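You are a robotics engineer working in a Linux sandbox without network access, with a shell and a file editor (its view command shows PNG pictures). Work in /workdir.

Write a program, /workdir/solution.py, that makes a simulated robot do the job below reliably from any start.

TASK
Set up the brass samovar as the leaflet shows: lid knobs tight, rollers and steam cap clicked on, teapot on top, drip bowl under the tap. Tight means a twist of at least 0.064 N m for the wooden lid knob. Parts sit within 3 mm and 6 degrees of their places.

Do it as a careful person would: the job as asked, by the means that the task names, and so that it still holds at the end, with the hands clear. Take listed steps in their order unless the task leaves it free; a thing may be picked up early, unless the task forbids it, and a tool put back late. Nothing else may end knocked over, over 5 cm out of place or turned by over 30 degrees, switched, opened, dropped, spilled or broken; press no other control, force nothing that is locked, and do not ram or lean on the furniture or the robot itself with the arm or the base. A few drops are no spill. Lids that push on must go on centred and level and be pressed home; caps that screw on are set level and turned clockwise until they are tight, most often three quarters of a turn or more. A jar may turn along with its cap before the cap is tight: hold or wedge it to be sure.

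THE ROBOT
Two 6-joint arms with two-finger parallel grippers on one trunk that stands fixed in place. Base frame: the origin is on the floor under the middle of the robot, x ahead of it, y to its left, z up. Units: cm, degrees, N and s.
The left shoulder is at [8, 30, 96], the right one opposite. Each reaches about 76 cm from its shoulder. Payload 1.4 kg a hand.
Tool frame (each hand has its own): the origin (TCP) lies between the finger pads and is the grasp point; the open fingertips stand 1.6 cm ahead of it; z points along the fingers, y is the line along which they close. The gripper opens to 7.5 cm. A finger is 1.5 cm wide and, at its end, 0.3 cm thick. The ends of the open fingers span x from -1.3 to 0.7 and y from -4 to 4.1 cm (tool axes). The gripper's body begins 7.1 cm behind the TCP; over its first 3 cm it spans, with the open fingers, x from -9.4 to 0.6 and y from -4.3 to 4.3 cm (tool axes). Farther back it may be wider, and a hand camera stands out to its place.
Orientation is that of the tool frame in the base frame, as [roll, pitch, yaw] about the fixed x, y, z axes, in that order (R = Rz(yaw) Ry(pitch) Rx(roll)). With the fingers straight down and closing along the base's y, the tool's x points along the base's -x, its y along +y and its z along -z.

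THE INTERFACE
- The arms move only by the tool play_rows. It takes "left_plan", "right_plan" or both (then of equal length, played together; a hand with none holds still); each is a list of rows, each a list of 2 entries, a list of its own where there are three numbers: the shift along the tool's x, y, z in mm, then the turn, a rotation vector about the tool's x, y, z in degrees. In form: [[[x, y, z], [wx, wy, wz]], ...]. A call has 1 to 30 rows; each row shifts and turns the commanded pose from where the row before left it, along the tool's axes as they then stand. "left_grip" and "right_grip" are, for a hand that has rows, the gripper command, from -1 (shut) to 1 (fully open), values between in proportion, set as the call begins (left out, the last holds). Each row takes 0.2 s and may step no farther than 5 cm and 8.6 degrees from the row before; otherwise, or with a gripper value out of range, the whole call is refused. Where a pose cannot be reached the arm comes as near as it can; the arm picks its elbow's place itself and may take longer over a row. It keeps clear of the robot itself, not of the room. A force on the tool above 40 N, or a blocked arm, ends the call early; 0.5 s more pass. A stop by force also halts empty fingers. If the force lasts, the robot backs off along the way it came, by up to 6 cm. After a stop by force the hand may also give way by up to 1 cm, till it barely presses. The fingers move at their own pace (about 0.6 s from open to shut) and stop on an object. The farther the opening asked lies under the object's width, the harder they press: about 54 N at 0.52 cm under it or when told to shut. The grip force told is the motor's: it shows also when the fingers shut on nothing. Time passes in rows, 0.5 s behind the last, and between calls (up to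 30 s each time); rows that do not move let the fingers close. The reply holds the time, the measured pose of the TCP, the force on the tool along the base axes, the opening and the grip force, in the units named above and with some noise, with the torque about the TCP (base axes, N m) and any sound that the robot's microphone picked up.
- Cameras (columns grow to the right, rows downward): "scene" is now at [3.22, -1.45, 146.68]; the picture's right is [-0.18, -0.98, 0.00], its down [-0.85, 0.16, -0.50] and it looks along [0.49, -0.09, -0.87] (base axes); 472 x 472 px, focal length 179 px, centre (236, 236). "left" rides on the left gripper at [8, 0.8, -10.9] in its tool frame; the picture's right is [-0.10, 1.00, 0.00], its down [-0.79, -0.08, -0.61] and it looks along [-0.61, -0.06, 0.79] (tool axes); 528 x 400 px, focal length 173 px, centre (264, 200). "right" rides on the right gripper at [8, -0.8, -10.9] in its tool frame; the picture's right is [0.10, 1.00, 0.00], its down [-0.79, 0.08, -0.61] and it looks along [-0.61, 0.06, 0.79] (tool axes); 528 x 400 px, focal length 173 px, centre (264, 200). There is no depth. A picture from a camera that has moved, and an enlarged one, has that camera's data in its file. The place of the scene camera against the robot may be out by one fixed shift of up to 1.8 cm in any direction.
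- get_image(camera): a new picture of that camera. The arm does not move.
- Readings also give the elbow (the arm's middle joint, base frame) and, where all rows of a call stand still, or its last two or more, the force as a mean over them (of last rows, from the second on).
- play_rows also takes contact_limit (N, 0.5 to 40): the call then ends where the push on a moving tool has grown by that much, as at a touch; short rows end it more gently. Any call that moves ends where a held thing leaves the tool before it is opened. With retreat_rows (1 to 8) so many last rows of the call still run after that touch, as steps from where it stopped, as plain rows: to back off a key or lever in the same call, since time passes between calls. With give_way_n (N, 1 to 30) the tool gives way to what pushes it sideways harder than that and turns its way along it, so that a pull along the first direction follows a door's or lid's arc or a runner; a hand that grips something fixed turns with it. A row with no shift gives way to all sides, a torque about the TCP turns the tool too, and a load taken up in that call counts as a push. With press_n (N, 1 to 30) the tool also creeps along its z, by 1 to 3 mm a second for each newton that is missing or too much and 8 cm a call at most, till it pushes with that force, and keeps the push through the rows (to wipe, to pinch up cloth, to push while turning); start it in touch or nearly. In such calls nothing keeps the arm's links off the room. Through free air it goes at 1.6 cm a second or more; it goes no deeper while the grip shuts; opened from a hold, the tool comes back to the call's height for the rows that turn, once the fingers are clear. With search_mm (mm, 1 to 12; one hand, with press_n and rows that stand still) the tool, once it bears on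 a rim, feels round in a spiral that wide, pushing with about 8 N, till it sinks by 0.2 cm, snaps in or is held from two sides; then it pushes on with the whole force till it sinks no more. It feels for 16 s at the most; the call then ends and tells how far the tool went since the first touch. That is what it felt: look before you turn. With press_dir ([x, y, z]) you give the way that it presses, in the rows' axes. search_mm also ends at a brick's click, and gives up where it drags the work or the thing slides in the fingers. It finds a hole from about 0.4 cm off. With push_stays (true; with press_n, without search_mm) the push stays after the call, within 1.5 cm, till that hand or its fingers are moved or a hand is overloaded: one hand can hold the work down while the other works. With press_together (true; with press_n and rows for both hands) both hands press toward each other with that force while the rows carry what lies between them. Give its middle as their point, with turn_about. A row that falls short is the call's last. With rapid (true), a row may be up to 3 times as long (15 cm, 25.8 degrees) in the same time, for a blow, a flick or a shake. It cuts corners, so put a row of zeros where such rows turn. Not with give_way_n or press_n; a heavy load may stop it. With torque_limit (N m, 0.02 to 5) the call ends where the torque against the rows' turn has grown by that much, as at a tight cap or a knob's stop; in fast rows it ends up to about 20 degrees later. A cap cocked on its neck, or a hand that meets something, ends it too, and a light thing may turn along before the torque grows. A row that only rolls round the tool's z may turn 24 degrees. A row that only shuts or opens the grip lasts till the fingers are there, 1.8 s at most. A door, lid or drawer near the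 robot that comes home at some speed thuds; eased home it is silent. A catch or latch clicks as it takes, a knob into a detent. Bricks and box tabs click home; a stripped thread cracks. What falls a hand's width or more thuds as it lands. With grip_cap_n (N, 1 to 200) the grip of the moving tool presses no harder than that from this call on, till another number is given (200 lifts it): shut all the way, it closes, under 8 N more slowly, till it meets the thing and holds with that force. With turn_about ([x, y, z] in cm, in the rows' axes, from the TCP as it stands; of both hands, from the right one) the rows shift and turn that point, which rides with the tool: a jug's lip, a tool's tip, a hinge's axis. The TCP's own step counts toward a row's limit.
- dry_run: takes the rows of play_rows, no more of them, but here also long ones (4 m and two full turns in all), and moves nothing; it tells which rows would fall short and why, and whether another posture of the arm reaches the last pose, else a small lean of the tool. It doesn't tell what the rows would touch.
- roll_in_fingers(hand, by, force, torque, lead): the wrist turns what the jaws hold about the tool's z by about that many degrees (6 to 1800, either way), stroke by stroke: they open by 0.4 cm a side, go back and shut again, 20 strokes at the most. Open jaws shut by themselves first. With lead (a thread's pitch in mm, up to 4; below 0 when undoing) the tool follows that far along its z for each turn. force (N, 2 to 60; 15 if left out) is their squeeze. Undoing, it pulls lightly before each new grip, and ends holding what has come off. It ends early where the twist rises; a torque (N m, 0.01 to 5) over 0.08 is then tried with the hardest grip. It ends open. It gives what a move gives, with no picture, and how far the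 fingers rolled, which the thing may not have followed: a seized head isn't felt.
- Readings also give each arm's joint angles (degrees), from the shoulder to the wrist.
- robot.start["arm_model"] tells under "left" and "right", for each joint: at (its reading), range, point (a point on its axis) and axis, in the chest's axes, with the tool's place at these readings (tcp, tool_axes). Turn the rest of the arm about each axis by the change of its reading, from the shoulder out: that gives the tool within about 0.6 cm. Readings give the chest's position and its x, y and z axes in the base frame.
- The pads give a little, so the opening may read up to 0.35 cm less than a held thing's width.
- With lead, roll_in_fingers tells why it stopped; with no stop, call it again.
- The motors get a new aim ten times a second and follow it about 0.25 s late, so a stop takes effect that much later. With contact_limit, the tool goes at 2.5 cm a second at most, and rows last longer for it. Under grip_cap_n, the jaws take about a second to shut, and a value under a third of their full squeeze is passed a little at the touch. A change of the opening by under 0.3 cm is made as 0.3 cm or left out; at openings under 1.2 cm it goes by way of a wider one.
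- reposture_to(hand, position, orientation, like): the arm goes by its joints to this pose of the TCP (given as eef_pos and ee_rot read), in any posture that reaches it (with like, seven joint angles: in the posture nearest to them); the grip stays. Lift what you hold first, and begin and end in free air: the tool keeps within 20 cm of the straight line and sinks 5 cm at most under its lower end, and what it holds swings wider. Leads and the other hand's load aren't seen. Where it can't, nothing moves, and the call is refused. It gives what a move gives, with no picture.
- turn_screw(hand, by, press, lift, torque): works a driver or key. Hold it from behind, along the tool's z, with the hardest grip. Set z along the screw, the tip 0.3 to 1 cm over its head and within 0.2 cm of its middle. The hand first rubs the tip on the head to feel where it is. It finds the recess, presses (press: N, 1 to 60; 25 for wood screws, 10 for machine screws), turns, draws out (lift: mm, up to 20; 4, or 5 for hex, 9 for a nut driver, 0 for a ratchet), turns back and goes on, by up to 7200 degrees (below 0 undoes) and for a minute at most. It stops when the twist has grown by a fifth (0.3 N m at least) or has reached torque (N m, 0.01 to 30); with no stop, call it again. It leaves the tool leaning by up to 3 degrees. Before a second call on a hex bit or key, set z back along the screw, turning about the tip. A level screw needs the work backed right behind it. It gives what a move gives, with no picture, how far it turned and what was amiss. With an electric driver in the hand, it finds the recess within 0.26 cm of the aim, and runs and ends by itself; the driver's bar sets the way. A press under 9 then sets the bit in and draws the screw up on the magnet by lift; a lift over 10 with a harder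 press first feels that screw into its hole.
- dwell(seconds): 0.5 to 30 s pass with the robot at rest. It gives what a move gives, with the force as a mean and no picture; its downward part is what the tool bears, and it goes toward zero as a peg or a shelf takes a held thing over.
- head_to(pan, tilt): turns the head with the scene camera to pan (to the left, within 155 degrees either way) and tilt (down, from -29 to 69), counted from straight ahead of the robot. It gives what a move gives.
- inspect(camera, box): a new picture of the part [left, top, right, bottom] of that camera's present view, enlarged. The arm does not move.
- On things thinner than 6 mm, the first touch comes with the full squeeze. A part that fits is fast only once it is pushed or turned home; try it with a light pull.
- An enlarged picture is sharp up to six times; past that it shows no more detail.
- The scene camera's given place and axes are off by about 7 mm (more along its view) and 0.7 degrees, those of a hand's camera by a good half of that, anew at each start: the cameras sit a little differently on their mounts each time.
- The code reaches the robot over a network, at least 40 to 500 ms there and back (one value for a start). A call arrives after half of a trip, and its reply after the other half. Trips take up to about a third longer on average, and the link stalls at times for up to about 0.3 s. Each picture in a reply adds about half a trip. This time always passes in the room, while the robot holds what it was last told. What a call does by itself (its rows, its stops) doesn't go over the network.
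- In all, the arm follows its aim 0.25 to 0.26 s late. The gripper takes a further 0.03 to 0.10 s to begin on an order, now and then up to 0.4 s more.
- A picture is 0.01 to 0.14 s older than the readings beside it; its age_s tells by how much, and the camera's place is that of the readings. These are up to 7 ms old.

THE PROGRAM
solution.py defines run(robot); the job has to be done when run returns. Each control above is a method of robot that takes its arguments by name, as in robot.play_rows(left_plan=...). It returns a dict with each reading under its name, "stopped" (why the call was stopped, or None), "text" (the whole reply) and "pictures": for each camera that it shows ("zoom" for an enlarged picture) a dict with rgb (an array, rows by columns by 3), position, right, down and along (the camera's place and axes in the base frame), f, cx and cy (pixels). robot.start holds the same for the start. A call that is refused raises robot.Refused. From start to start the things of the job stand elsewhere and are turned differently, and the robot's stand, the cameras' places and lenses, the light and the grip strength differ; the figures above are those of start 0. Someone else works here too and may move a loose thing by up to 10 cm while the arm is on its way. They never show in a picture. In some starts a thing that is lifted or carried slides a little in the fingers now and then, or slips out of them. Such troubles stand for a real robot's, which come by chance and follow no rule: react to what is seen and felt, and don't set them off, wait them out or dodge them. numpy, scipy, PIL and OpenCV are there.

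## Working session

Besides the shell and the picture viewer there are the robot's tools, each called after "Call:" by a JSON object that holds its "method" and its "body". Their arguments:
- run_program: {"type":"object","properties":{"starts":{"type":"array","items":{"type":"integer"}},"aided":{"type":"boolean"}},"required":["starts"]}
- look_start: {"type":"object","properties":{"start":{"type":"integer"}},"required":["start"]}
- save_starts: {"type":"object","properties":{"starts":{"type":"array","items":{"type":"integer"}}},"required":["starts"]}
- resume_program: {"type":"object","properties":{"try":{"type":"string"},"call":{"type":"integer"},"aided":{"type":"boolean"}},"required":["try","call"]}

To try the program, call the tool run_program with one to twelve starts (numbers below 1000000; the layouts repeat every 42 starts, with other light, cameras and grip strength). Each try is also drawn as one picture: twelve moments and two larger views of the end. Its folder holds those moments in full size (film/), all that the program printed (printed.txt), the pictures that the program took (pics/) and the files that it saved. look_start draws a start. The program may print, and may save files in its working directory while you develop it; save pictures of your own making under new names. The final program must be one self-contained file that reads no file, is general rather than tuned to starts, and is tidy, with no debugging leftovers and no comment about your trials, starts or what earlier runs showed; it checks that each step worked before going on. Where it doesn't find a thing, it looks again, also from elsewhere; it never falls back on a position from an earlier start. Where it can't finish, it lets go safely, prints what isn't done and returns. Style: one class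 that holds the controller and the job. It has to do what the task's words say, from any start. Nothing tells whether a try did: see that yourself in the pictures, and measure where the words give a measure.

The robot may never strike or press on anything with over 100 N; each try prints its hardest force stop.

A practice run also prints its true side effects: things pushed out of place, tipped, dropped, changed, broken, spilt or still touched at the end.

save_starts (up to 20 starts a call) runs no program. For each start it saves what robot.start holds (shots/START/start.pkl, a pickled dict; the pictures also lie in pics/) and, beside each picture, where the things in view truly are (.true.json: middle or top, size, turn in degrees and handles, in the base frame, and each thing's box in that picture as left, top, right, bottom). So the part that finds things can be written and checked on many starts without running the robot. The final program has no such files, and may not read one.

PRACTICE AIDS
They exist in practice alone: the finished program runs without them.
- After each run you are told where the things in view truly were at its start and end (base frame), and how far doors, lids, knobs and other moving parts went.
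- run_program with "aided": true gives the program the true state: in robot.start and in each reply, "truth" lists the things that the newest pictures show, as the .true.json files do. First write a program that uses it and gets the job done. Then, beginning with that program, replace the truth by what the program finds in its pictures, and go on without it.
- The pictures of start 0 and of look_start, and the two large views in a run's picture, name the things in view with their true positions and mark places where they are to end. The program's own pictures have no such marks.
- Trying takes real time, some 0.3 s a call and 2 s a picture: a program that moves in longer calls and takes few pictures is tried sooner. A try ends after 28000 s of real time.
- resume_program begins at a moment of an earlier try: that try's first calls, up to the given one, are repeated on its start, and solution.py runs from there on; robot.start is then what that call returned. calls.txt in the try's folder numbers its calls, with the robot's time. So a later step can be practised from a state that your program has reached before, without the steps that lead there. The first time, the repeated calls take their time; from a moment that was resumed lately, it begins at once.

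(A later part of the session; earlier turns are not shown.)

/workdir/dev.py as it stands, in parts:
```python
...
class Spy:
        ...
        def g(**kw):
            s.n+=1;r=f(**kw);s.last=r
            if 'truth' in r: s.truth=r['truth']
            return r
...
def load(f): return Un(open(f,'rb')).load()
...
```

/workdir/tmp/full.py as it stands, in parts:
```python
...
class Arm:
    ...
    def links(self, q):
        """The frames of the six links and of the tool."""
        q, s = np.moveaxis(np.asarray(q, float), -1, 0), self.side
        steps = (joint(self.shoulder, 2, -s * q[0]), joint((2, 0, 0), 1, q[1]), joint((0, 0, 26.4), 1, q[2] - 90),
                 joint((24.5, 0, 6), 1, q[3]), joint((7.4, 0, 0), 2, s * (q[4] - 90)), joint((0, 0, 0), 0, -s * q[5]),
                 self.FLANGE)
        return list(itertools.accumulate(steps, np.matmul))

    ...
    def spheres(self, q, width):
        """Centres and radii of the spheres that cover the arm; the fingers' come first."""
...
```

```bash
cd /workdir; cat dev.py; cat solution.py; cat pv.py vw.py lg.py
```

```text
"""dev harness: logs calls, pictures and checkpoints; loaded by solution.py while developing"""
import sys;sys.path.insert(0,'/workdir')
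from dv import *
import dv,traceback,io
class Spy:
    def __init__(s,robot,n=0): s.r=robot;s.n=n;s.start=robot.start;s.Refused=robot.Refused;s.truth=None
    def __getattr__(s,k):
        f=getattr(s.r,k)
        def g(**kw):
            s.n+=1;r=f(**kw);s.last=r
            if 'truth' in r: s.truth=r['truth']
            return r
        return g
class Pk(pickle.Pickler):
    def persistent_id(s,o):
        for k in ('SAMOVAR','CUTTING_BOARD','GREEN_BOARD','TABLE','LEAFLET','PALM','FOREARM','WRIST'):
            if o is getattr(dv,k):return k
        if isinstance(o,Kind):return f'KINDS[{KINDS.index(o)}]'
        if isinstance(o,Seat):return f'SEATS[{SEATS.index(o)}]'
        if isinstance(o,Grip):return [f'KINDS[{i}].grips[{k.grips.index(o)}]' for i,k in enumerate(KINDS) if o in k.grips][0]
        if isinstance(o,Shape):return ([f'KINDS[{i}].shape' for i,k in enumerate(KINDS) if k.shape is o]+[f'FINGERS[{i}]' for i in(0,1) if FINGERS[i] is o])[0]
class Un(pickle.Unpickler):
    def persistent_load(s,k): return eval(k,vars(dv))
def dump(o,f): Pk(open(f,'wb')).dump(o)
def load(f): return Un(open(f,'rb')).load()
class DevJob(SamovarJob):
    loud=False
    def __init__(s,robot):
        super().__init__(Spy(robot));s.log=[];s.notes=[]
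    def play(s,arm,commands,opening=None,**o):
        r0=arm.readings.copy()
        try: super().play(arm,commands,opening,**o)
        finally:
            r=s.reply;h=arm.name
            s.log.append(dict(n=s.robot.n,h=h,r0=r0,r=arm.readings.copy(),c=arm.command.copy(),push=norm(arm.push),bias=arm.bias.copy(),held=arm.held and arm.held.kind.name,F=r[h+'_contact_force'],M=r[h+'_torque'],t=r['time_s'],w=arm.width,raw=np.delete(r[h+'_joint angles'],2),chest=r['chest position']))
    def state(s): return {k:v for k,v in s.__dict__.items() if k not in('robot','log','scene','reply','lastobs','only','limit','ntr')}
    def checkpoint(s,tag):
        s.take(s.robot.dwell(seconds=0.5));dump((s.state(),s.robot.start),f'ck_{s.robot.n:04d}.pk');print(f'CK {s.robot.n} {tag} t={s.reply["time_s"]:.0f} cpu={time.process_time():.0f}')
    def restore(s,d,n):
        st,start=load(f'/workdir/runs/{d}/ck_{n:04d}.pk');s.__dict__.update(st);[setattr(a,'push',0*Z) for a in s.arms];s.take(s.robot.start);s.robot.start=start;s.robot.n=n
    def show(s,pics,tag):
        if not pics: return
        ims=[overlay(p,min(1.2,640/p.size[0]),f'{s.robot.n} {tag}',p.camera is not s.head) for p in pics]
        sheet(ims,3,f'v{s.robot.n:04d}_{tag}.jpg')
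    def done(s): pickle.dump(s.log,open('log.pk','wb'))
    def sight(s,arm,part):
        T=part.middle
        p=super().sight(arm,part);s.show([p],'sight');print(f'  {s.robot.n} sight {p.score(part):.2f} moved',part.middle-T,s.tr(part)[-22:]) if s.loud or norm(part.middle-T)>.25 else 0;return p
    def check_hold(s,arm):
        T=arm.held.T.copy();v=super().check_hold(arm);s.show([v],'hold');r=rotvec(arm.held.T@inv(T));(s.loud or v.support(arm.held)[0]<.35 or norm(r)>5) and print(f'  {s.robot.n} hold {v.support(arm.held)[0]:.2f} w{arm.width}',apply(arm.held.T,arm.grasp.middle)-Z*arm.grasp.depth,r.round(1));return v
    def watch(s,arm,seat):
        o=s.seat_offset(arm.held,seat);P=super().watch(arm,seat);s.show(P,'watch')
        s.loud and dump((s.state(),[pack(q) for q in P]),f'w_{s.robot.n:04d}.pk')
        (s.loud or norm(s.seat_offset(arm.held,seat)-o)>.25 or min(p.support(arm.held)[0] for p in P)<.25) and print(f'  {s.robot.n} watch',[round(p.support(arm.held)[0],2) for p in P],s.seat_offset(arm.held,seat),'d',round(norm(s.seat_offset(arm.held,seat)-o),2),'tilt',s.misfit(arm.held,seat)[2].round(1),s.tr(arm.held)[-22:]);return P
    def tr(s,part):
        T=s.robot.truth
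        if not T:return ''
        T=T['things'] if isinstance(T,dict) else T
        S=[t for t in T if 'charcoal' in t['name']];c=[t for t in T if NAMES.get(t['name']) is part.kind]
        if S:s.S=upright(S[0]['centre'],S[0]['yaw']+90)@pose((3.4,0,-10.3))
        if not c or not hasattr(s,'S'):return ''
        m=apply(inv(s.samovar.T),part.middle);t=min(c,key=lambda t:norm(apply(inv(s.S),t['centre'])-m))
        return f"true {apply(inv(s.S),t['centre'])} y{t['yaw']:.0f} t{t['tilt']} err {(m-apply(inv(s.S),t['centre'])).round(1)}"
    def feel(s,arm,seat,tag=''):
        r=s.reply;print(f'  {s.robot.n} {tag}',s.seat_offset(arm.held,seat),'tilt',s.misfit(arm.held,seat)[2].round(1))
    def take(s,r):
        if r.get('heard'):print(f'  {s.robot.n} HEARD',r['heard'],[round(norm(a.push),1) for a in s.arms])
        super().take(r)
    def pick(s,arm,part,hold,tool):
        g=part.kind.grips[hold];print(f'  {s.robot.n} pick',part.kind.name,arm.name,'tilt',round(angle_between(tool[:3,2],-Z)),'grip',g.width,g.depth,'at',part.middle.round(),'t',round(angle_between(part.T[:3,2],Z)));return super().pick(arm,part,hold,tool)
    def put_down(s,arm,stop=None):
        p=arm.held;super().put_down(arm,stop);print(f'  {s.robot.n} put down','planned' if stop is not None else 'easy',p.middle.round(1),'t',round(angle_between(p.T[:3,2],Z)))
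    def examine(s,part):
        try: P=super().examine(part);s.show(P,'examine');return P
        except Failed: print(f'  {s.robot.n} examine failed at',part.middle.round(1));raise
    def enter(s,arm,seat,rim,stray):
        ok=super().enter(arm,seat,rim,stray);(s.loud or not ok) and s.feel(arm,seat,f'enter {rim} {ok}');return ok
    def bed(s,arm,seat):
        ok=super().bed(arm,seat);s.feel(arm,seat,f'bed {ok}');return ok
    def turn_home(s,part):
        a=s.misturn(part);super().turn_home(part);print(f'  {s.robot.n} turned home {part.kind.name} from {a:.1f}')
    def sits(s,part,slack):
        ok=super().sits(part,slack);P=s.lastobs;seat=part.seat;s.show(P,'sits');print(f'  {s.robot.n} sits {part.kind.name} {ok}',[round(p.support(part)[0],2) for p in P],s.seat_offset(part,seat),f'tilt {s.misfit(part,seat)[2]:.1f} turn {s.misturn(part):.1f}',s.tr(part));return ok
    def observe(s,P,*a,**k):
        s.lastobs=P;return super().observe(P,*a,**k)
    def track_samovar(s):
        T=s.samovar.T;super().track_samovar();d=twist(inv(T)@s.samovar.T)[[0,1,5]]
        if norm(d*[1,1,.1])>.12 or s.loud: s.tr(s.parts[0]);print(f'  {s.robot.n} samovar moved',d,'err',twist(inv(s.S)@s.samovar.T)[[0,1,5]] if hasattr(s,'S') else '')
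    def holds_fast(s,arm):
        r=super().holds_fast(arm);print(f'  {s.robot.n} pull {r}');return r
    def present(s,arm,seat):
        super().present(arm,seat);print(f'  {s.robot.n} present',seat.name,arm.name,'tilt',round(angle_between(arm.hand.T[:3,2],-Z)),'in hand',apply(arm.held.T,arm.grasp.middle)-Z*arm.grasp.depth)
    def lid_turn(s,lid):
        r=super().lid_turn(lid);abs(r)>5 and print(f'  {s.robot.n} lid turn {r:.1f}',s.tr(lid));return r
    def twirl(s,arm,knob,tools,firm):
        step,drag=super().twirl(arm,knob,tools,firm);firm and print(f'  {s.robot.n} stroke {5*step} turned {knob.turned} drag {drag:.2f}');return step,drag
    def tighten(s,knob):
        s.sc=knob;s.drags=[]
        try: super().tighten(knob)
        finally:
            s.sc=None;print(f'  {s.robot.n} tighten turned {knob.turned} fast {knob.fast}');open('screw.txt','a').write('\n'.join(s.drags)+'\n')
    sc=None
    def drive(s,arm,*a,**k):
        r=super().drive(arm,*a,**k)
        if s.sc and s.sc.seat:
            d=apply(arm.hand.T,Z*TURNING.depth)-s.goal(s.sc.seat)[:3,3]
            s.drags.append(f"{s.robot.n} w{arm.width:.2f} {d} az{heading(arm.hand.T[:3,2]):4.0f} Mz {s.reply[arm.name+'_torque'][2]} T{s.sc.turned} "+s.tr(s.sc)[:32]+str(getattr(s,'S',np.eye(4))[:2,3]))
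        return r
    def do_step(s,seat):
        super().do_step(seat);s.checkpoint(seat.name)
    def begin(s):
        super().begin();s.loosely()
    def loosely(s):
        print(f'  {s.robot.n} loose:',' '.join(f'{p.kind.name.split()[-1]}({p.middle[0]:.0f},{p.middle[1]:.0f},t{angle_between(p.T[:3,2],Z):.0f})' for p in s.parts if not p.parent))
    def recover(s,seat):
        s.show([s.picture(None,s.samovar.middle,35)],'trouble');n=len(s.parts);super().recover(seat);n<12 and s.loosely()
    only=None;limit=12;ntr=0
    def open_seats(s):
        return [] if s.ntr>s.limit else [x for x in super().open_seats() if s.only is None or SEATS.index(x) in s.only]
    def report(s,t):
        s.ntr+=1;print(f'Trouble {s.robot.n}: {t}.')
        if not isinstance(t,Failed): print(''.join(traceback.format_exc().splitlines(True)[-12:]).replace('^','').replace('~',''));s.ntr+=4
    def true(s,name):
        T=s.robot.truth;T=T['things'] if isinstance(T,dict) else T
        return [(t['centre'],t['yaw'],t['tilt'],*[(k,t[k]) for k in t if k not in('name','centre','yaw','tilt','size','box','foot_top_z')]) for t in T if name in t['name'] and t['centre'][2]>85]
def start_no(): return int(os.getcwd().split('start')[-1])
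def full(robot,how=None,**kw):
    """whole job, log to log.txt, short summary printed"""
    import contextlib
    J=DevJob(robot);J.__dict__.update(kw);t0=time.time()
    with open('log.txt','w',buffering=1) as f,contextlib.redirect_stdout(f):
        try: (how or (lambda J:J.run()))(J)
        except Exception: print('EXC',''.join(traceback.format_exc().splitlines(True)[-12:]).replace('^','').replace('~',''))
    J.done();L=open('log.txt').read().splitlines()
    print(f'calls {J.robot.n} t {J.reply["time_s"]:.0f} real {time.time()-t0:.0f} troubles',sum(l.startswith('Trouble') for l in L),'|',[l for l in L if l.strip()][-1][:150])
def pack(q): return (dict(rgb=q.rgb,f=q.f,cx=q.centre[0]+.5,cy=q.centre[1]+.5,cast=q.cast),q.camera,q.things,q.screens)
def unpack(t): return Picture(*t)
def true_parts(J,T=None):
    """the true parts in the program's frame: kind, middle, yaw, tilt"""
    T=T or J.robot.truth;T=T['things'] if isinstance(T,dict) else T
    S=[t for t in T if 'charcoal' in t['name']][0];M=J.samovar.T@inv(upright(S['centre'],S['yaw']+90)@pose((3.4,0,-10.3)))
    return [(NAMES[t['name']],apply(M,t['centre']),t['yaw'],t['tilt']) for t in T if t['name'] in NAMES and isinstance(NAMES[t['name']],Kind)]
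import sys;sys.path.insert(0,'/workdir')
from dev import *
def run(robot):
    top=[3,7,8,9,10,11]
    full(robot,only={0:top,3:top,6:top,11:[2]+top,7:[2,3,4],1:[3,4,5],4:[3,4,6],18:[0,1,2,11]}[start_no()],limit=5)
"""pv.py RUN call call ... [-w W] [-c COLS]: pictures of these calls (or the next picture call) -> tmp/a.png"""
import sys,glob,os
from PIL import Image,ImageDraw
def picmap(run):
    C=[l.split() for l in open(f'/workdir/runs/{run}/calls.txt')]
    n=[int(c[0]) for c in C if c[3] in('inspect','get_image')]
    F=sorted(glob.glob(f'/workdir/runs/{run}/pics/*.png'),key=lambda f:int(os.path.basename(f).split('_')[0]))
    F=[f for f in F if not os.path.basename(f).startswith('000')]
    return dict(zip(n,F)),len(n),len(F)
if __name__=='__main__':
    a=sys.argv[1:];W=400;cols=4
    if '-w' in a:i=a.index('-w');W=int(a[i+1]);del a[i:i+2]
    if '-c' in a:i=a.index('-c');cols=int(a[i+1]);del a[i:i+2]
    items=[]
    for x in a:
        if '_' in x: run=x;m,n1,n2=picmap(run);n1!=n2 and print('counts',n1,n2)
        else:
            k=min(q for q in m if q>=int(x));items.append((k,m[k]))
    H=W*3//4;M=Image.new('RGB',(W*min(cols,len(items)),H*((len(items)+cols-1)//cols)))
    for j,(k,f) in enumerate(items):
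        im=Image.open(f).convert('RGB');im.thumbnail((W,H)) if im.width>W or im.height>H else 0
        ImageDraw.Draw(im).text((3,3),str(k),fill=(255,255,0));M.paste(im,(W*(j%cols),H*(j//cols)))
    M.save('/workdir/tmp/a.png')
"""vw.py RUN patterns... : stack saved views into tmp/a.png"""
import sys,glob,os,numpy as np
from PIL import Image
fs=[f for p in sys.argv[2:] for f in sorted(glob.glob(f'/workdir/runs/{sys.argv[1]}/*{p}*.jpg'))]
ims=[Image.open(f) for f in fs];W=1900;x=y=h=0;pos=[]
for i in ims:
    if x+i.width>W:x=0;y+=h;h=0
    pos.append((x,y));x+=i.width;h=max(h,i.height)
M=Image.new('RGB',(max(p[0]+i.width for p,i in zip(pos,ims)),y+h))
for p,i in zip(pos,ims):M.paste(i,p)
if os.path.exists('/workdir/tmp/a.png'):os.remove('/workdir/tmp/a.png')
M.save('/workdir/tmp/a.png');print([os.path.basename(f) for f in fs])
"""lg.py RUN from to : joint log"""
import sys,pickle,numpy as np
np.set_printoptions(precision=2,suppress=True,linewidth=200,floatmode='fixed',sign=' ')
L=pickle.load(open(f'/workdir/runs/{sys.argv[1]}/log.pk','rb'));pc={}
for l in L:
    h=l['h']
    if int(sys.argv[2])<=l['n']<=int(sys.argv[3]): print(l['n'],h[0],'dr',l['r']-l['r0'],'c-r',l['c']-l['r'],'dc',l['c']-pc.get(h,l['c']),'raw-r',l['raw']-l['r'],'p',round(l['push'],1))
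    pc[h]=l['c']
```

```bash
cd /workdir; tail -32 runs/039_start6/log.txt; python3 vw.py 039_start6 v0373 v0376 v0387 v0388; sed -n 365,395p runs/039_start6/calls.txt | cut -c1-200
```

```text
  219 sits crown True [0.64, 0.61, 0.8] [-0.04 -0.02 -0.02] tilt 0.3 turn 0.0 true [ 0.1 -0.1 20.7] y147 t0 err [-0.   0.1  0. ]
CK 220 crown t=357 cpu=64
  224 sits ring lid True [0.67, 0.66, 0.62] [ 0.06 -0.01 -0.01] tilt 0.1 turn 0.2 true [ 0.1  0.  17.8] y-90 t0 err [-0. -0.  0.]
CK 225 ring lid t=361 cpu=65
  232 pick teapot right tilt 40 grip 5.1 1.1 at [ 38. -48.  78.] t 1
  235 sight 0.63 moved [-0.13  0.22  0.04] 0 err [-0.   0.3 -0.1]
  253 present teapot right tilt 41 in hand [ 0.34  0.01 -0.12]
  270 bed True [-0.01 -0.07 -0.  ] tilt 1.3
  277 sits teapot True [0.41, 0.46, 0.67] [-0.08 -0.05 -0.08] tilt 0.7 turn 0.1 true [ 0.1 -0.1 26.5] y-90 t0 err [-0.1  0.1  0. ]
CK 278 teapot t=452 cpu=77
  285 pick teapot lid right tilt 40 grip 1.42 1.1 at [ 34. -18.  75.] t 0
  307 present teapot lid right tilt 40 in hand [0.1  0.01 0.11]
  325 bed True [ 0.1   0.1  -0.07] tilt 0.5
  332 sits teapot lid True [0.66, 0.58, 0.6] [ 0.09  0.12 -0.07] tilt 0.3 turn 0.0 true [ 0.2  0.  30.5] y-76 t0 err [-0.  -0.   0.1]
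CK 333 teapot lid t=552 cpu=92
  337 sits teapot True [0.48, 0.37, 0.53] [-0.03 -0.08  0.  ] tilt 0.5 turn -0.4 true [ 0.2 -0.1 26.5] y-90 t0 err [-0.1  0.1  0.1]
CK 338 teapot t=556 cpu=93
  345 pick drip bowl right tilt 20 grip 5.8 1.1 at [ 51. -37.  77.] t 1
Trouble 360: the left hand finds no place to look from.
  373 present drip bowl right tilt 20 in hand [ 0.09 -0.02 -0.2 ]
Trouble 375: the right arm was stopped: a pose was out of reach.
  387 hold 0.39 w5.49 [-0.04  0.03  0.1 ] [-4.3  3.  -1.6]
Trouble 387: the left hand finds no place to look from.
  393 hold 0.02 w5.49 [-0.04  0.03  0.1 ] [-0.  0. -0.]
Trouble 395: the right arm did not follow.
  401 hold 0.06 w5.49 [-0.04  0.03  0.1 ] [-0.  0. -0.]
Trouble 404: the right arm did not follow.
  410 hold 0.01 w5.49 [-0.04  0.03  0.1 ] [-0.  0. -0.]
Trouble 413: the right arm did not follow.
  418 hold 0.06 w5.49 [-0.04  0.03  0.1 ] [-0.  0. -0.]
Trouble 421: the right arm did not follow.
The samovar is set up.
['v0373_watch.jpg', 'v0376_trouble.jpg', 'v0387_hold.jpg', 'v0388_trouble.jpg']
365 622.3 s inspect
366 624.4 s play_rows
367 624.6 s get_image
368 625.2 s inspect
369 632.6 s play_rows
370 636.0 s play_rows
371 636.2 s get_image
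372 636.7 s inspect
373 637.0 s inspect
374 640.1 s play_rows
375 641.0 s reposture_to
376 641.1 s inspect
377 642.1 s reposture_to
378 644.2 s play_rows
379 651.0 s play_rows
380 654.5 s play_rows
381 655.3 s reposture_to
382 656.2 s reposture_to
383 658.5 s play_rows
384 658.7 s inspect
385 664.2 s play_rows
386 664.4 s get_image
387 665.0 s inspect
388 665.9 s inspect
389 666.9 s reposture_to
390 667.8 s reposture_to
391 671.5 s play_rows
392 671.6 s get_image
393 672.1 s inspect
394 675.3 s play_rows
395 676.2 s reposture_to
```

View /workdir/tmp/a.png

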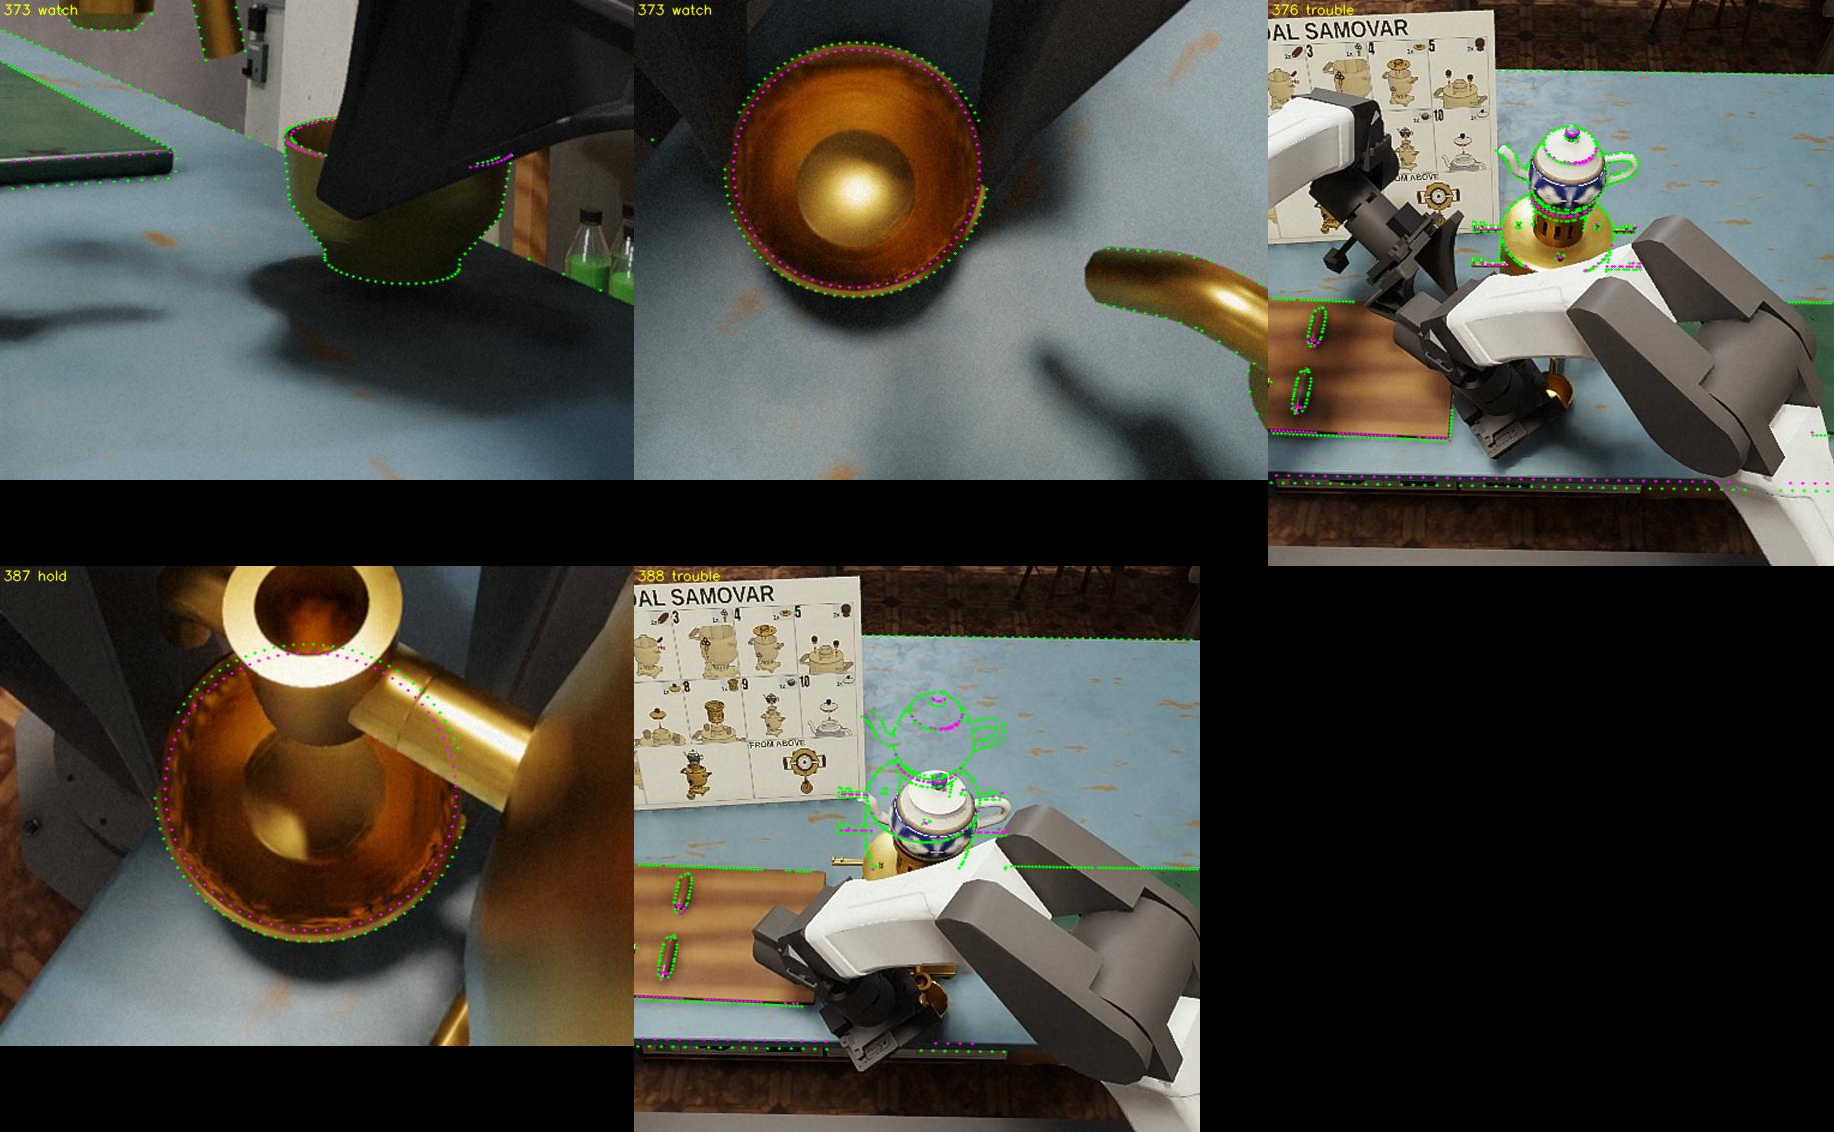

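```bash
cd /workdir; cat dp.py; cat tp.py; cat > oor.py <<'E'
from dev import *
import glob,re
A=Arm('left'),Arm('right')
def gap(q,w):
    (p,r),(c,s)=A[0].spheres(q[0][None],w[0]),A[1].spheres(q[1][None],w[1])
    G=norm(p[0][:,None]-c[0],axis=-1)-r[:,None]-s
    i,j=np.unravel_index(G.argmin(),G.shape);n=len(r)
    return G.min(),i-n,j-n
for d in sorted(glob.glob('runs/03[6-9]_*')):
    if not os.path.exists(d+'/log.pk') or not os.path.exists(d+'/log.txt'):continue
    L=pickle.load(open(d+'/log.pk','rb'));bad=[int(m) for m in re.findall(r'Trouble (\d+): the \w+ arm was stopped: a pose',open(d+'/log.txt').read())]
    q=[A[0].PARKED.copy()]*2;w=[7.5,7.5];res=[]
    for l in L:
        k=l['h']=='right';q[k]=l['r'];w[k]=l['w'];g=gap(q,w)
        if l['n'] in bad: print(d,l['n'],l['h'],'STOP',np.round(g,1),l['r'].round(0),q[1-k].round(0))
        else: res.append((round(g[0],1),g[1],g[2],l['n']))
    print(d,sorted(res)[:3])
E
python3 oor.py
```

```text
from tp import *
def setup(s,k):
    J=world(s)
    for seat in SEATS[:k]:
        c=[p for p in J.parts if p.kind is seat.kind and not p.seat]
        p=c[0] if c else Part(seat.kind,np.eye(4))
        if not c:J.parts.append(p)
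        p.T=J.goal(seat);p.seat=seat
    seat=SEATS[k];p=[p for p in J.parts if p.kind is seat.kind and not p.seat][0];J.scene=J.obstacles(p)
    return J,seat,p
def show(kind,c,tag):
    pit=np.array([np.degrees(np.arctan2(-T[:3,2]@np.cross(T[:3,1],Z),-T[2,2])) for T in kind.tools])
    for a in (0,1):
        print(tag,'LR'[a],' '.join(f'g{list(dict.fromkeys(kind.grips)).index(kind.grips[i])}:{pit[i]:.0f}={c[a,i]:.1f}' for i in np.flatnonzero(np.isfinite(c[a])))[:600])
if __name__=='__main__':
  for s,k in ((1,4),(7,2),(11,2),(11,10)):
    J,seat,p=setup(s,k);print('==',s,seat.name,p.middle,p.T[:3,2])
    show(p.kind,J.hold_costs(p.kind,p.T,[LIFT*Z])[0],'start')
    show(p.kind,J.hold_costs(p.kind,J.goal(seat),J.way(seat))[0],'end')
    print('spots',np.array(J.free_spots(p)))
"""offline planner test on true layouts"""
from dv import *
def world(s):
    J=blank();tr=truth(s);g=lambda n:[t for t in tr if n in t['name']]
    t=g('charcoal')[0];J.samovar=Frame(upright((*t['centre'][:2],74),t['yaw']+90)@pose((3.4,0,0)),SAMOVAR)
    J.boards=[Frame(upright((*g(n)[0]['centre'][:2],74),g(n)[0]['yaw']),sh) for n,sh in(('cutting',CUTTING_BOARD),('green',GREEN_BOARD))]
    b=J.boards[0].T[:3,3];J.table=Frame(pose((b[0]-16,J.samovar.T[1,3],74)),TABLE);J.leaflet=Frame(pose(b+[21,5,0]),LEAFLET)
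    seen=set()
    for t in tr:
        k=NAMES.get(t['name'])
        if not k:continue
        tilt=90 if k is ROLLER else t['tilt'] if t['tilt']>60 else 0
        c=np.array(t['centre']);c[2]=J.floor(c)
        J.parts.append(Part(k,shifted(k.resting(tilt,t['yaw']-90),c)))
    for a in J.arms:a.moved_to(np.array([-69,0,90,80,90,0.]));a.opened_to(7.5)
    return J
def desc(J,arm,T):
    return f"az{heading(T[:3,2]):4.0f} t{angle_between(T[:3,2],-Z):3.0f}"
if __name__=='__main__':
  for s in [int(a) for a in sys.argv[1:]]:
    J=world(s);print('==',s,J.samovar.T[:2,3]);t0=time.time();out=''
    for seat in SEATS:
        c=[p for p in J.parts if p.kind is seat.kind and not p.seat]
        if not c:
            p=Part(seat.kind,J.goal(seat));p.seat=seat;J.parts.append(p);out+=f' {seat.name}:-';continue
        p=c[0];out+=f' | {seat.name}:';t1=time.time()
        for leg in range(4):
            cost,arm,hold,tool,stop=J.plan(p,seat)
            out+=f" {arm.name[0].upper()}{cost:.1f}t{angle_between(tool[:3,2],-Z):.0f}"
            if stop is None or cost>1e3:break
            p.T=stop
        p.T=J.goal(seat);p.seat=seat
    print(out,round(time.time()-t0),'s')
runs/036_start0 [(np.float64(2.7), np.int64(-29), np.int64(-116), 753), (np.float64(2.7), np.int64(-26), np.int64(-119), 1030), (np.float64(2.7), np.int64(-26), np.int64(-119), 1032)]
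runs/036_start2 [(np.float64(3.8), np.int64(-34), np.int64(-3), 299), (np.float64(3.8), np.int64(-34), np.int64(-3), 300), (np.float64(3.8), np.int64(-34), np.int64(-3), 301)]
runs/036_start3 [(np.float64(0.4), np.int64(-1), np.int64(-27), 860), (np.float64(0.5), np.int64(-1), np.int64(-27), 861), (np.float64(0.6), np.int64(-1), np.int64(-27), 864)]
runs/036_start5 [(np.float64(3.0), np.int64(-2), np.int64(-79), 167), (np.float64(3.1), np.int64(-2), np.int64(-84), 168), (np.float64(3.1), np.int64(-2), np.int64(-84), 169)]
runs/038_start0 [(np.float64(39.3), np.int64(-7), np.int64(-2), 26), (np.float64(39.4), np.int64(-2), np.int64(-7), 19), (np.float64(45.2), np.int64(-7), np.int64(-7), 56)]
runs/038_start1 [(np.float64(39.6), np.int64(-7), np.int64(-2), 26), (np.float64(39.7), np.int64(-2), np.int64(-7), 19), (np.float64(45.7), np.int64(-7), np.int64(-6), 52)]
runs/038_start10 [(np.float64(39.4), np.int64(-2), np.int64(-7), 19), (np.float64(39.8), np.int64(-7), np.int64(-2), 26), (np.float64(44.6), np.int64(-8), np.int64(-5), 52)]
runs/038_start11 [(np.float64(39.4), np.int64(-2), np.int64(-7), 19), (np.float64(40.0), np.int64(-7), np.int64(-2), 26), (np.float64(40.1), np.int64(-8), np.int64(-5), 52)]
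runs/038_start18 [(np.float64(39.5), np.int64(-2), np.int64(-7), 19), (np.float64(39.6), np.int64(-7), np.int64(-2), 26), (np.float64(45.2), np.int64(-9), np.int64(-79), 52)]
runs/038_start19 [(np.float64(39.6), np.int64(-2), np.int64(-7), 24), (np.float64(39.8), np.int64(-7), np.int64(-2), 31), (np.float64(42.9), np.int64(-9), np.int64(-79), 57)]
runs/038_start4 [(np.float64(39.0), np.int64(-7), np.int64(-2), 31), (np.float64(39.5), np.int64(-2), np.int64(-7), 24), (np.float64(41.1), np.int64(-5), np.int64(-8), 63)]
runs/038_start7 [(np.float64(39.5), np.int64(-7), np.int64(-2), 26), (np.float64(39.7), np.int64(-2), np.int64(-7), 19), (np.float64(40.5), np.int64(-5), np.int64(-8), 60)]
runs/039_start0 [(np.float64(3.1), np.int64(-64), np.int64(-21), 348), (np.float64(3.2), np.int64(-64), np.int64(-21), 351), (np.float64(3.2), np.int64(-64), np.int64(-21), 352)]
runs/039_start1 [(np.float64(1.8), np.int64(-59), np.int64(-115), 168), (np.float64(2.5), np.int64(-74), np.int64(-24), 345), (np.float64(2.5), np.int64(-74), np.int64(-24), 347)]
runs/039_start11 [(np.float64(1.7), np.int64(-74), np.int64(-21), 406), (np.float64(1.7), np.int64(-74), np.int64(-21), 409), (np.float64(1.7), np.int64(-74), np.int64(-21), 410)]
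runs/039_start18 [(np.float64(0.8), np.int64(-34), np.int64(-2), 265), (np.float64(0.9), np.int64(-34), np.int64(-2), 256), (np.float64(0.9), np.int64(-34), np.int64(-2), 257)]
runs/039_start3 [(np.float64(2.5), np.int64(-74), np.int64(-75), 261), (np.float64(2.7), np.int64(-69), np.int64(-18), 257), (np.float64(2.8), np.int64(-119), np.int64(-24), 306)]
runs/039_start4 [(np.float64(1.5), np.int64(-34), np.int64(-116), 155), (np.float64(1.9), np.int64(-74), np.int64(-18), 322), (np.float64(1.9), np.int64(-29), np.int64(-115), 120)]
runs/039_start6 375 right STOP [ -0.3 -34.   -2. ] [ 50.  46.  93.  49. 109. -68.] [  17.   58.   59.   81.   34. -108.]
runs/039_start6 [(np.float64(0.8), np.int64(-39), np.int64(-2), 378), (np.float64(1.9), np.int64(-74), np.int64(-21), 209), (np.float64(1.9), np.int64(-74), np.int64(-21), 210)]
runs/039_start7 54 right STOP [   5.4  -34.  -119. ] [ -9. -37. 146.  34.  49.  -6.] [ 58.  21. 119. -18.  90.  14.]
runs/039_start7 66 right STOP [   7.5  -34.  -119. ] [-16. -36. 141.  43.  50. -11.] [ 58.  21. 117. -15.  88.  13.]
runs/039_start7 [(np.float64(3.6), np.int64(-74), np.int64(-76), 191), (np.float64(4.1), np.int64(-74), np.int64(-77), 171), (np.float64(4.1), np.int64(-74), np.int64(-21), 178)]
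```

```bash
cd /workdir; grep -n -B3 -A3 "out of reach" runs/039_start7/log.txt | cut -c1-170; python3 - <<'E'
from dev import *
L=pickle.load(open('runs/039_start7/log.pk','rb'))
a=Arm('right')
for l in L:
    if 50<=l['n']<=80: print(l['n'],l['h'],l['r0'].round(0),l['r'].round(0),l['c'].round(0), a.links(l['r'])[6][:3,3].round(0), a.links(l['r'])[4][:3,3].round(0))
import glob
Q=[]
for d in glob.glob('runs/03[6-9]_*/log.pk'):
    Q+=[l['r'] for l in pickle.load(open(d,'rb'))]
Q=np.array(Q);print(np.percentile(Q,[0,1,5,50,95,99,100],axis=0).round(0))
print(Q[Q[:,2]>132].round(0)[::6])
E
ls runs/039_start7 | head; grep -c . runs/039_start7/printed.txt
```

```text
1-  32 loose: lid(35,7,t1) teapot(36,-59,t0) crown(31,-41,t0) bowl(40,-42,t0) lid(21,-19,t0) cap(40,-30,t1) roller(29,19,t93) roller(39,18,t94) key(42,30,t93) knob(42,35,
2-  36 pick tap key left tilt 36 grip 3.66 1.25 at [42. 31. 75.] t 96
3-  48 hold 0.58 w3.43 [-0.34  0.02  0.06] [-5.8 -3.   9.9]
4:Trouble 54: the right arm was stopped: a pose was out of reach.
5:Trouble 66: the right arm was stopped: a pose was out of reach.
6-  79 present tap key left tilt 55 in hand [-0.36 -0.01  0.16]
7-Trouble 94: the left arm was stopped: stopped in row 5 (left hand): the held thing left the tool; the commanded pose is now the measured one.
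8-  105 samovar moved [-0.06 -0.02  1.32] err [ 0.3  -0.07 -0.48]
50 left [-22.  57.  79.  67.  61.  55.] [ 58.  21. 119. -18.  90.  14.] [ 59.  22. 119. -18.  91.  14.] [31. 13. 89.] [ 26.   2. 101.]
54 right [-66.  -7.  92.  79.  87.   1.] [ -9. -37. 146.  34.  49.  -6.] [ -9. -37. 146.  34.  49.  -7.] [ 27. -23.  96.] [ 21. -33. 109.]
57 right [ -9. -37. 146.  34.  49.  -6.] [-66.  -8.  92.  79.  87.   1.] [-67.  -7.  91.  79.  88.   1.] [ 17. -53. 106.] [ 16. -52. 123.]
60 left [ 58.  21. 120. -17.  90.  14.] [ 58.  17. 116.  -8.  90.  13.] [ 58.  15. 115.  -8.  90.  13.] [31. 12. 92.] [ 26.   2. 105.]
62 left [ 58.  17. 116.  -8.  90.  13.] [ 58.  21. 117. -15.  88.  13.] [ 57.  21. 118. -15.  87.  13.] [31. 13. 90.] [ 26.   2. 102.]
66 right [-66.  -8.  92.  79.  87.   1.] [-16. -36. 141.  43.  50. -11.] [-16. -36. 141.  43.  50. -11.] [ 27. -25.  97.] [ 21. -34. 110.]
69 right [-16. -36. 141.  43.  50. -11.] [-66.  -8.  92.  79.  87.   1.] [-67.  -7.  91.  79.  88.   1.] [ 17. -52. 106.] [ 16. -52. 123.]
73 left [ 58.  21. 118. -15.  88.  13.] [ 57.  21. 116. -12.  87.  12.] [ 57.  22. 115. -12.  86.  12.] [31. 13. 90.] [ 27.   2. 103.]
76 right [-66.  -8.  92.  79.  87.   1.] [ -5. -43. 150.  31.  44. -18.] [ -5. -43. 151.  30.  43. -19.] [ 26. -21.  96.] [ 20. -31. 108.]
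80 left [ 57.  21. 116. -12.  87.  12.] [ 56.  22. 119. -18.  83.  11.] [ 56.  23. 119. -20.  82.  11.] [32. 13. 89.] [ 28.   2. 101.]
[[ -69.  -43.   16.  -62.   15. -110.]
 [ -67.   -9.   32.  -54.   30.  -98.]
 [ -66.   -8.   42.  -22.   45.  -69.]
 [  25.   36.   76.   46.   89.   -0.]
 [  53.   59.  129.   78.  127.   66.]
 [  64.   68.  143.   87.  160.   90.]
 [  72.   92.  161.   87.  166.   97.]]
[[ 41. -17. 139.  -2.  92.   5.]
 [-23.   6. 136.  28. 108.  59.]
 [ 21.  -4. 149.  24.  57. -69.]
 [-39.   6. 146.  16. 112.  66.]
 [-21.   3. 141.  15. 106.  36.]
 [ 39.   2. 134.   5.  69. -19.]
 [ 19. -17. 155.  -4.  62. -21.]
 [-13.  10. 145.   9.  66. -55.]
 [ 25.  31. 140. -47.  64. -17.]
 [ 25.  26. 140. -43.  64. -17.]
 [-14.   4. 156. -17.  64. -34.]
 [-40.  13. 133.   7.  60. -45.]
 [ 43.  23. 133.  23. 131.  90.]]
calls.txt
ck_0146.pk
ck_0196.pk
ck_0346.pk
ck_0365.pk
film
film.png
log.pk
log.txt
pics
1
```

```bash
cd /workdir; for s in 0 11; do echo == $s; awk '/CK .* ring lid/{print;exit} {print}' runs/039_start$s/log.txt | tail -22 | cut -c1-150; done; python3 - <<'E'
from dev import *
for s,(a,b) in ((0,(30,125)),(11,(150,260))):
  L=pickle.load(open(f'runs/039_start{s}/log.pk','rb'))
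  for l in L:
    if a<=l['n']<=b and l['held'] and abs(l['r']-l['r0']).max()>8: print(s,l['n'],l['h'],l['held'],l['r'].round(0))
E
```

```text
== 0
  30 loose: lid(51,11,t1) teapot(46,-55,t1) crown(43,-32,t0) bowl(54,-39,t0) lid(38,-22,t18) cap(54,-31,t1) roller(44,22,t88) roller(54,22,t92) key(64
  34 pick ring lid right tilt 45 grip 5.4 1.1 at [51. 11. 76.] t 0
  55 present ring lid right tilt 46 in hand [-0.13  0.02 -0.06]
Trouble 55: out of the right arm's reach.
Trouble 63: the ring lid lies badly in the fingers.
  78 put down easy [46.7  9.2 76.2] t 1
  86 pick ring lid left tilt 0 grip 5.4 1.1 at [47.  9. 76.] t 0
  107 put down planned [46.8  9.5 76.3] t 1
  111 pick ring lid left tilt 0 grip 5.4 1.1 at [47.  9. 76.] t 0
  135 put down planned [46.9  9.8 76.2] t 1
  139 pick ring lid right tilt 35 grip 5.4 1.1 at [47. 10. 76.] t 0
  160 present ring lid right tilt 34 in hand [ 0.33 -0.01  0.29]
Trouble 160: out of the right arm's reach.
Trouble 168: the ring lid lies badly in the fingers.
Trouble 171: no clear way for the right arm.
  185 put down easy [42.8 -3.4 75.3] t 2
  194 pick ring lid right tilt 35 grip 5.4 1.1 at [43. -3. 75.] t 0
  213 present ring lid right tilt 33 in hand [-0.21  0.01  0.04]
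  251 bed True [-0.07  0.    0.13] tilt 0.8
  258 sits ring lid True [0.47, 0.58, 0.62] [-0.05  0.02  0.01] tilt 0.2 turn -0.4 true [-0.1  0.  17.8] y-90 t0 err [0.1 0.  0. ]
CK 259 ring lid t=562 cpu=119
== 11
  30 loose: lid(54,20,t1) teapot(54,-47,t8) crown(48,-32,t0) bowl(59,-30,t1) lid(42,-5,t0) cap(59,-22,t1) roller(47,31,t92) roller(57,31,t87) key(40,4
  38 pick lid knob left tilt 1 grip 2.15 1.1 at [38. 44. 75.] t 1
  58 put down easy [41.8  5.3 75.3] t 2
  58 pick tap key left tilt 26 grip 3.66 1.25 at [40. 41. 75.] t 101
  76 present tap key left tilt 74 in hand [-0.04  0.02  0.1 ]
  107 bed True [ 0.01 -0.04  0.08] tilt 1.3
  114 sits tap key True [0.56, 0.52, 0.45] [ 0.   -0.04  0.04] tilt 1.4 turn 27.1 true [-9.81  0.04 10.6 ] y-59 t0 err [ 0.  -0.   0.1]
  122 sits tap key True [0.57, 0.43] [ 0.01 -0.04  0.03] tilt 0.9 turn 26.8 true [-9.81  0.04 10.6 ] y-59 t0 err [ 0.  -0.   0.1]
  137 turned home tap key from 26.8
  140 sits tap key True [0.67, 0.5] [ 0.09 -0.01  0.08] tilt 1.5 turn 0.3 true [-9.81 -0.06 10.6 ] y-87 t0 err [0.1 0.1 0.1]
CK 141 tap key t=274 cpu=46
  145 pick ring lid left tilt 55 grip 5.4 1.1 at [54. 20. 76.] t 0
Trouble 154: the ring lid lies badly in the fingers.
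  166 put down easy [48.6 18.3 76.2] t 2
  173 pick ring lid right tilt 50 grip 5.4 1.1 at [49. 18. 76.] t 0
  194 present ring lid right tilt 46 in hand [-0.02 -0.01 -0.04]
  197 watch [0.47, 0.46] [-0.17 -0.08  3.7 ] d 0.26 tilt 0.5 6 t0 err [ 0. -0.  0.]
  218 bed True [-0.03 -0.06 -0.01] tilt 0.3
  225 sits ring lid True [0.55, 0.62, 0.51] [-0.03  0.01 -0.01] tilt 0.2 turn 0.9 true [-0.09  0.03 17.8 ] y-86 t0 err [ 0.1 -0.   0. ]
CK 226 ring lid t=433 cpu=70
0 48 right ring lid [ 31.  55.  29.  72. 126.  54.]
0 69 right ring lid [ 52.  58.  62.  31. 121.  42.]
0 97 left ring lid [ 31.  45.  78.  57.  91. -90.]
0 124 left ring lid [19. 44. 81. 55. 92. 92.]
11 158 left ring lid [ 22.  26. 129. -23. 105.  16.]
11 161 left ring lid [ 22.  31. 131. -33. 107.  16.]
11 187 right ring lid [28. 53. 39. 42. 98.  6.]
11 207 right ring lid [27. 49. 54. 28. 97.  5.]
```

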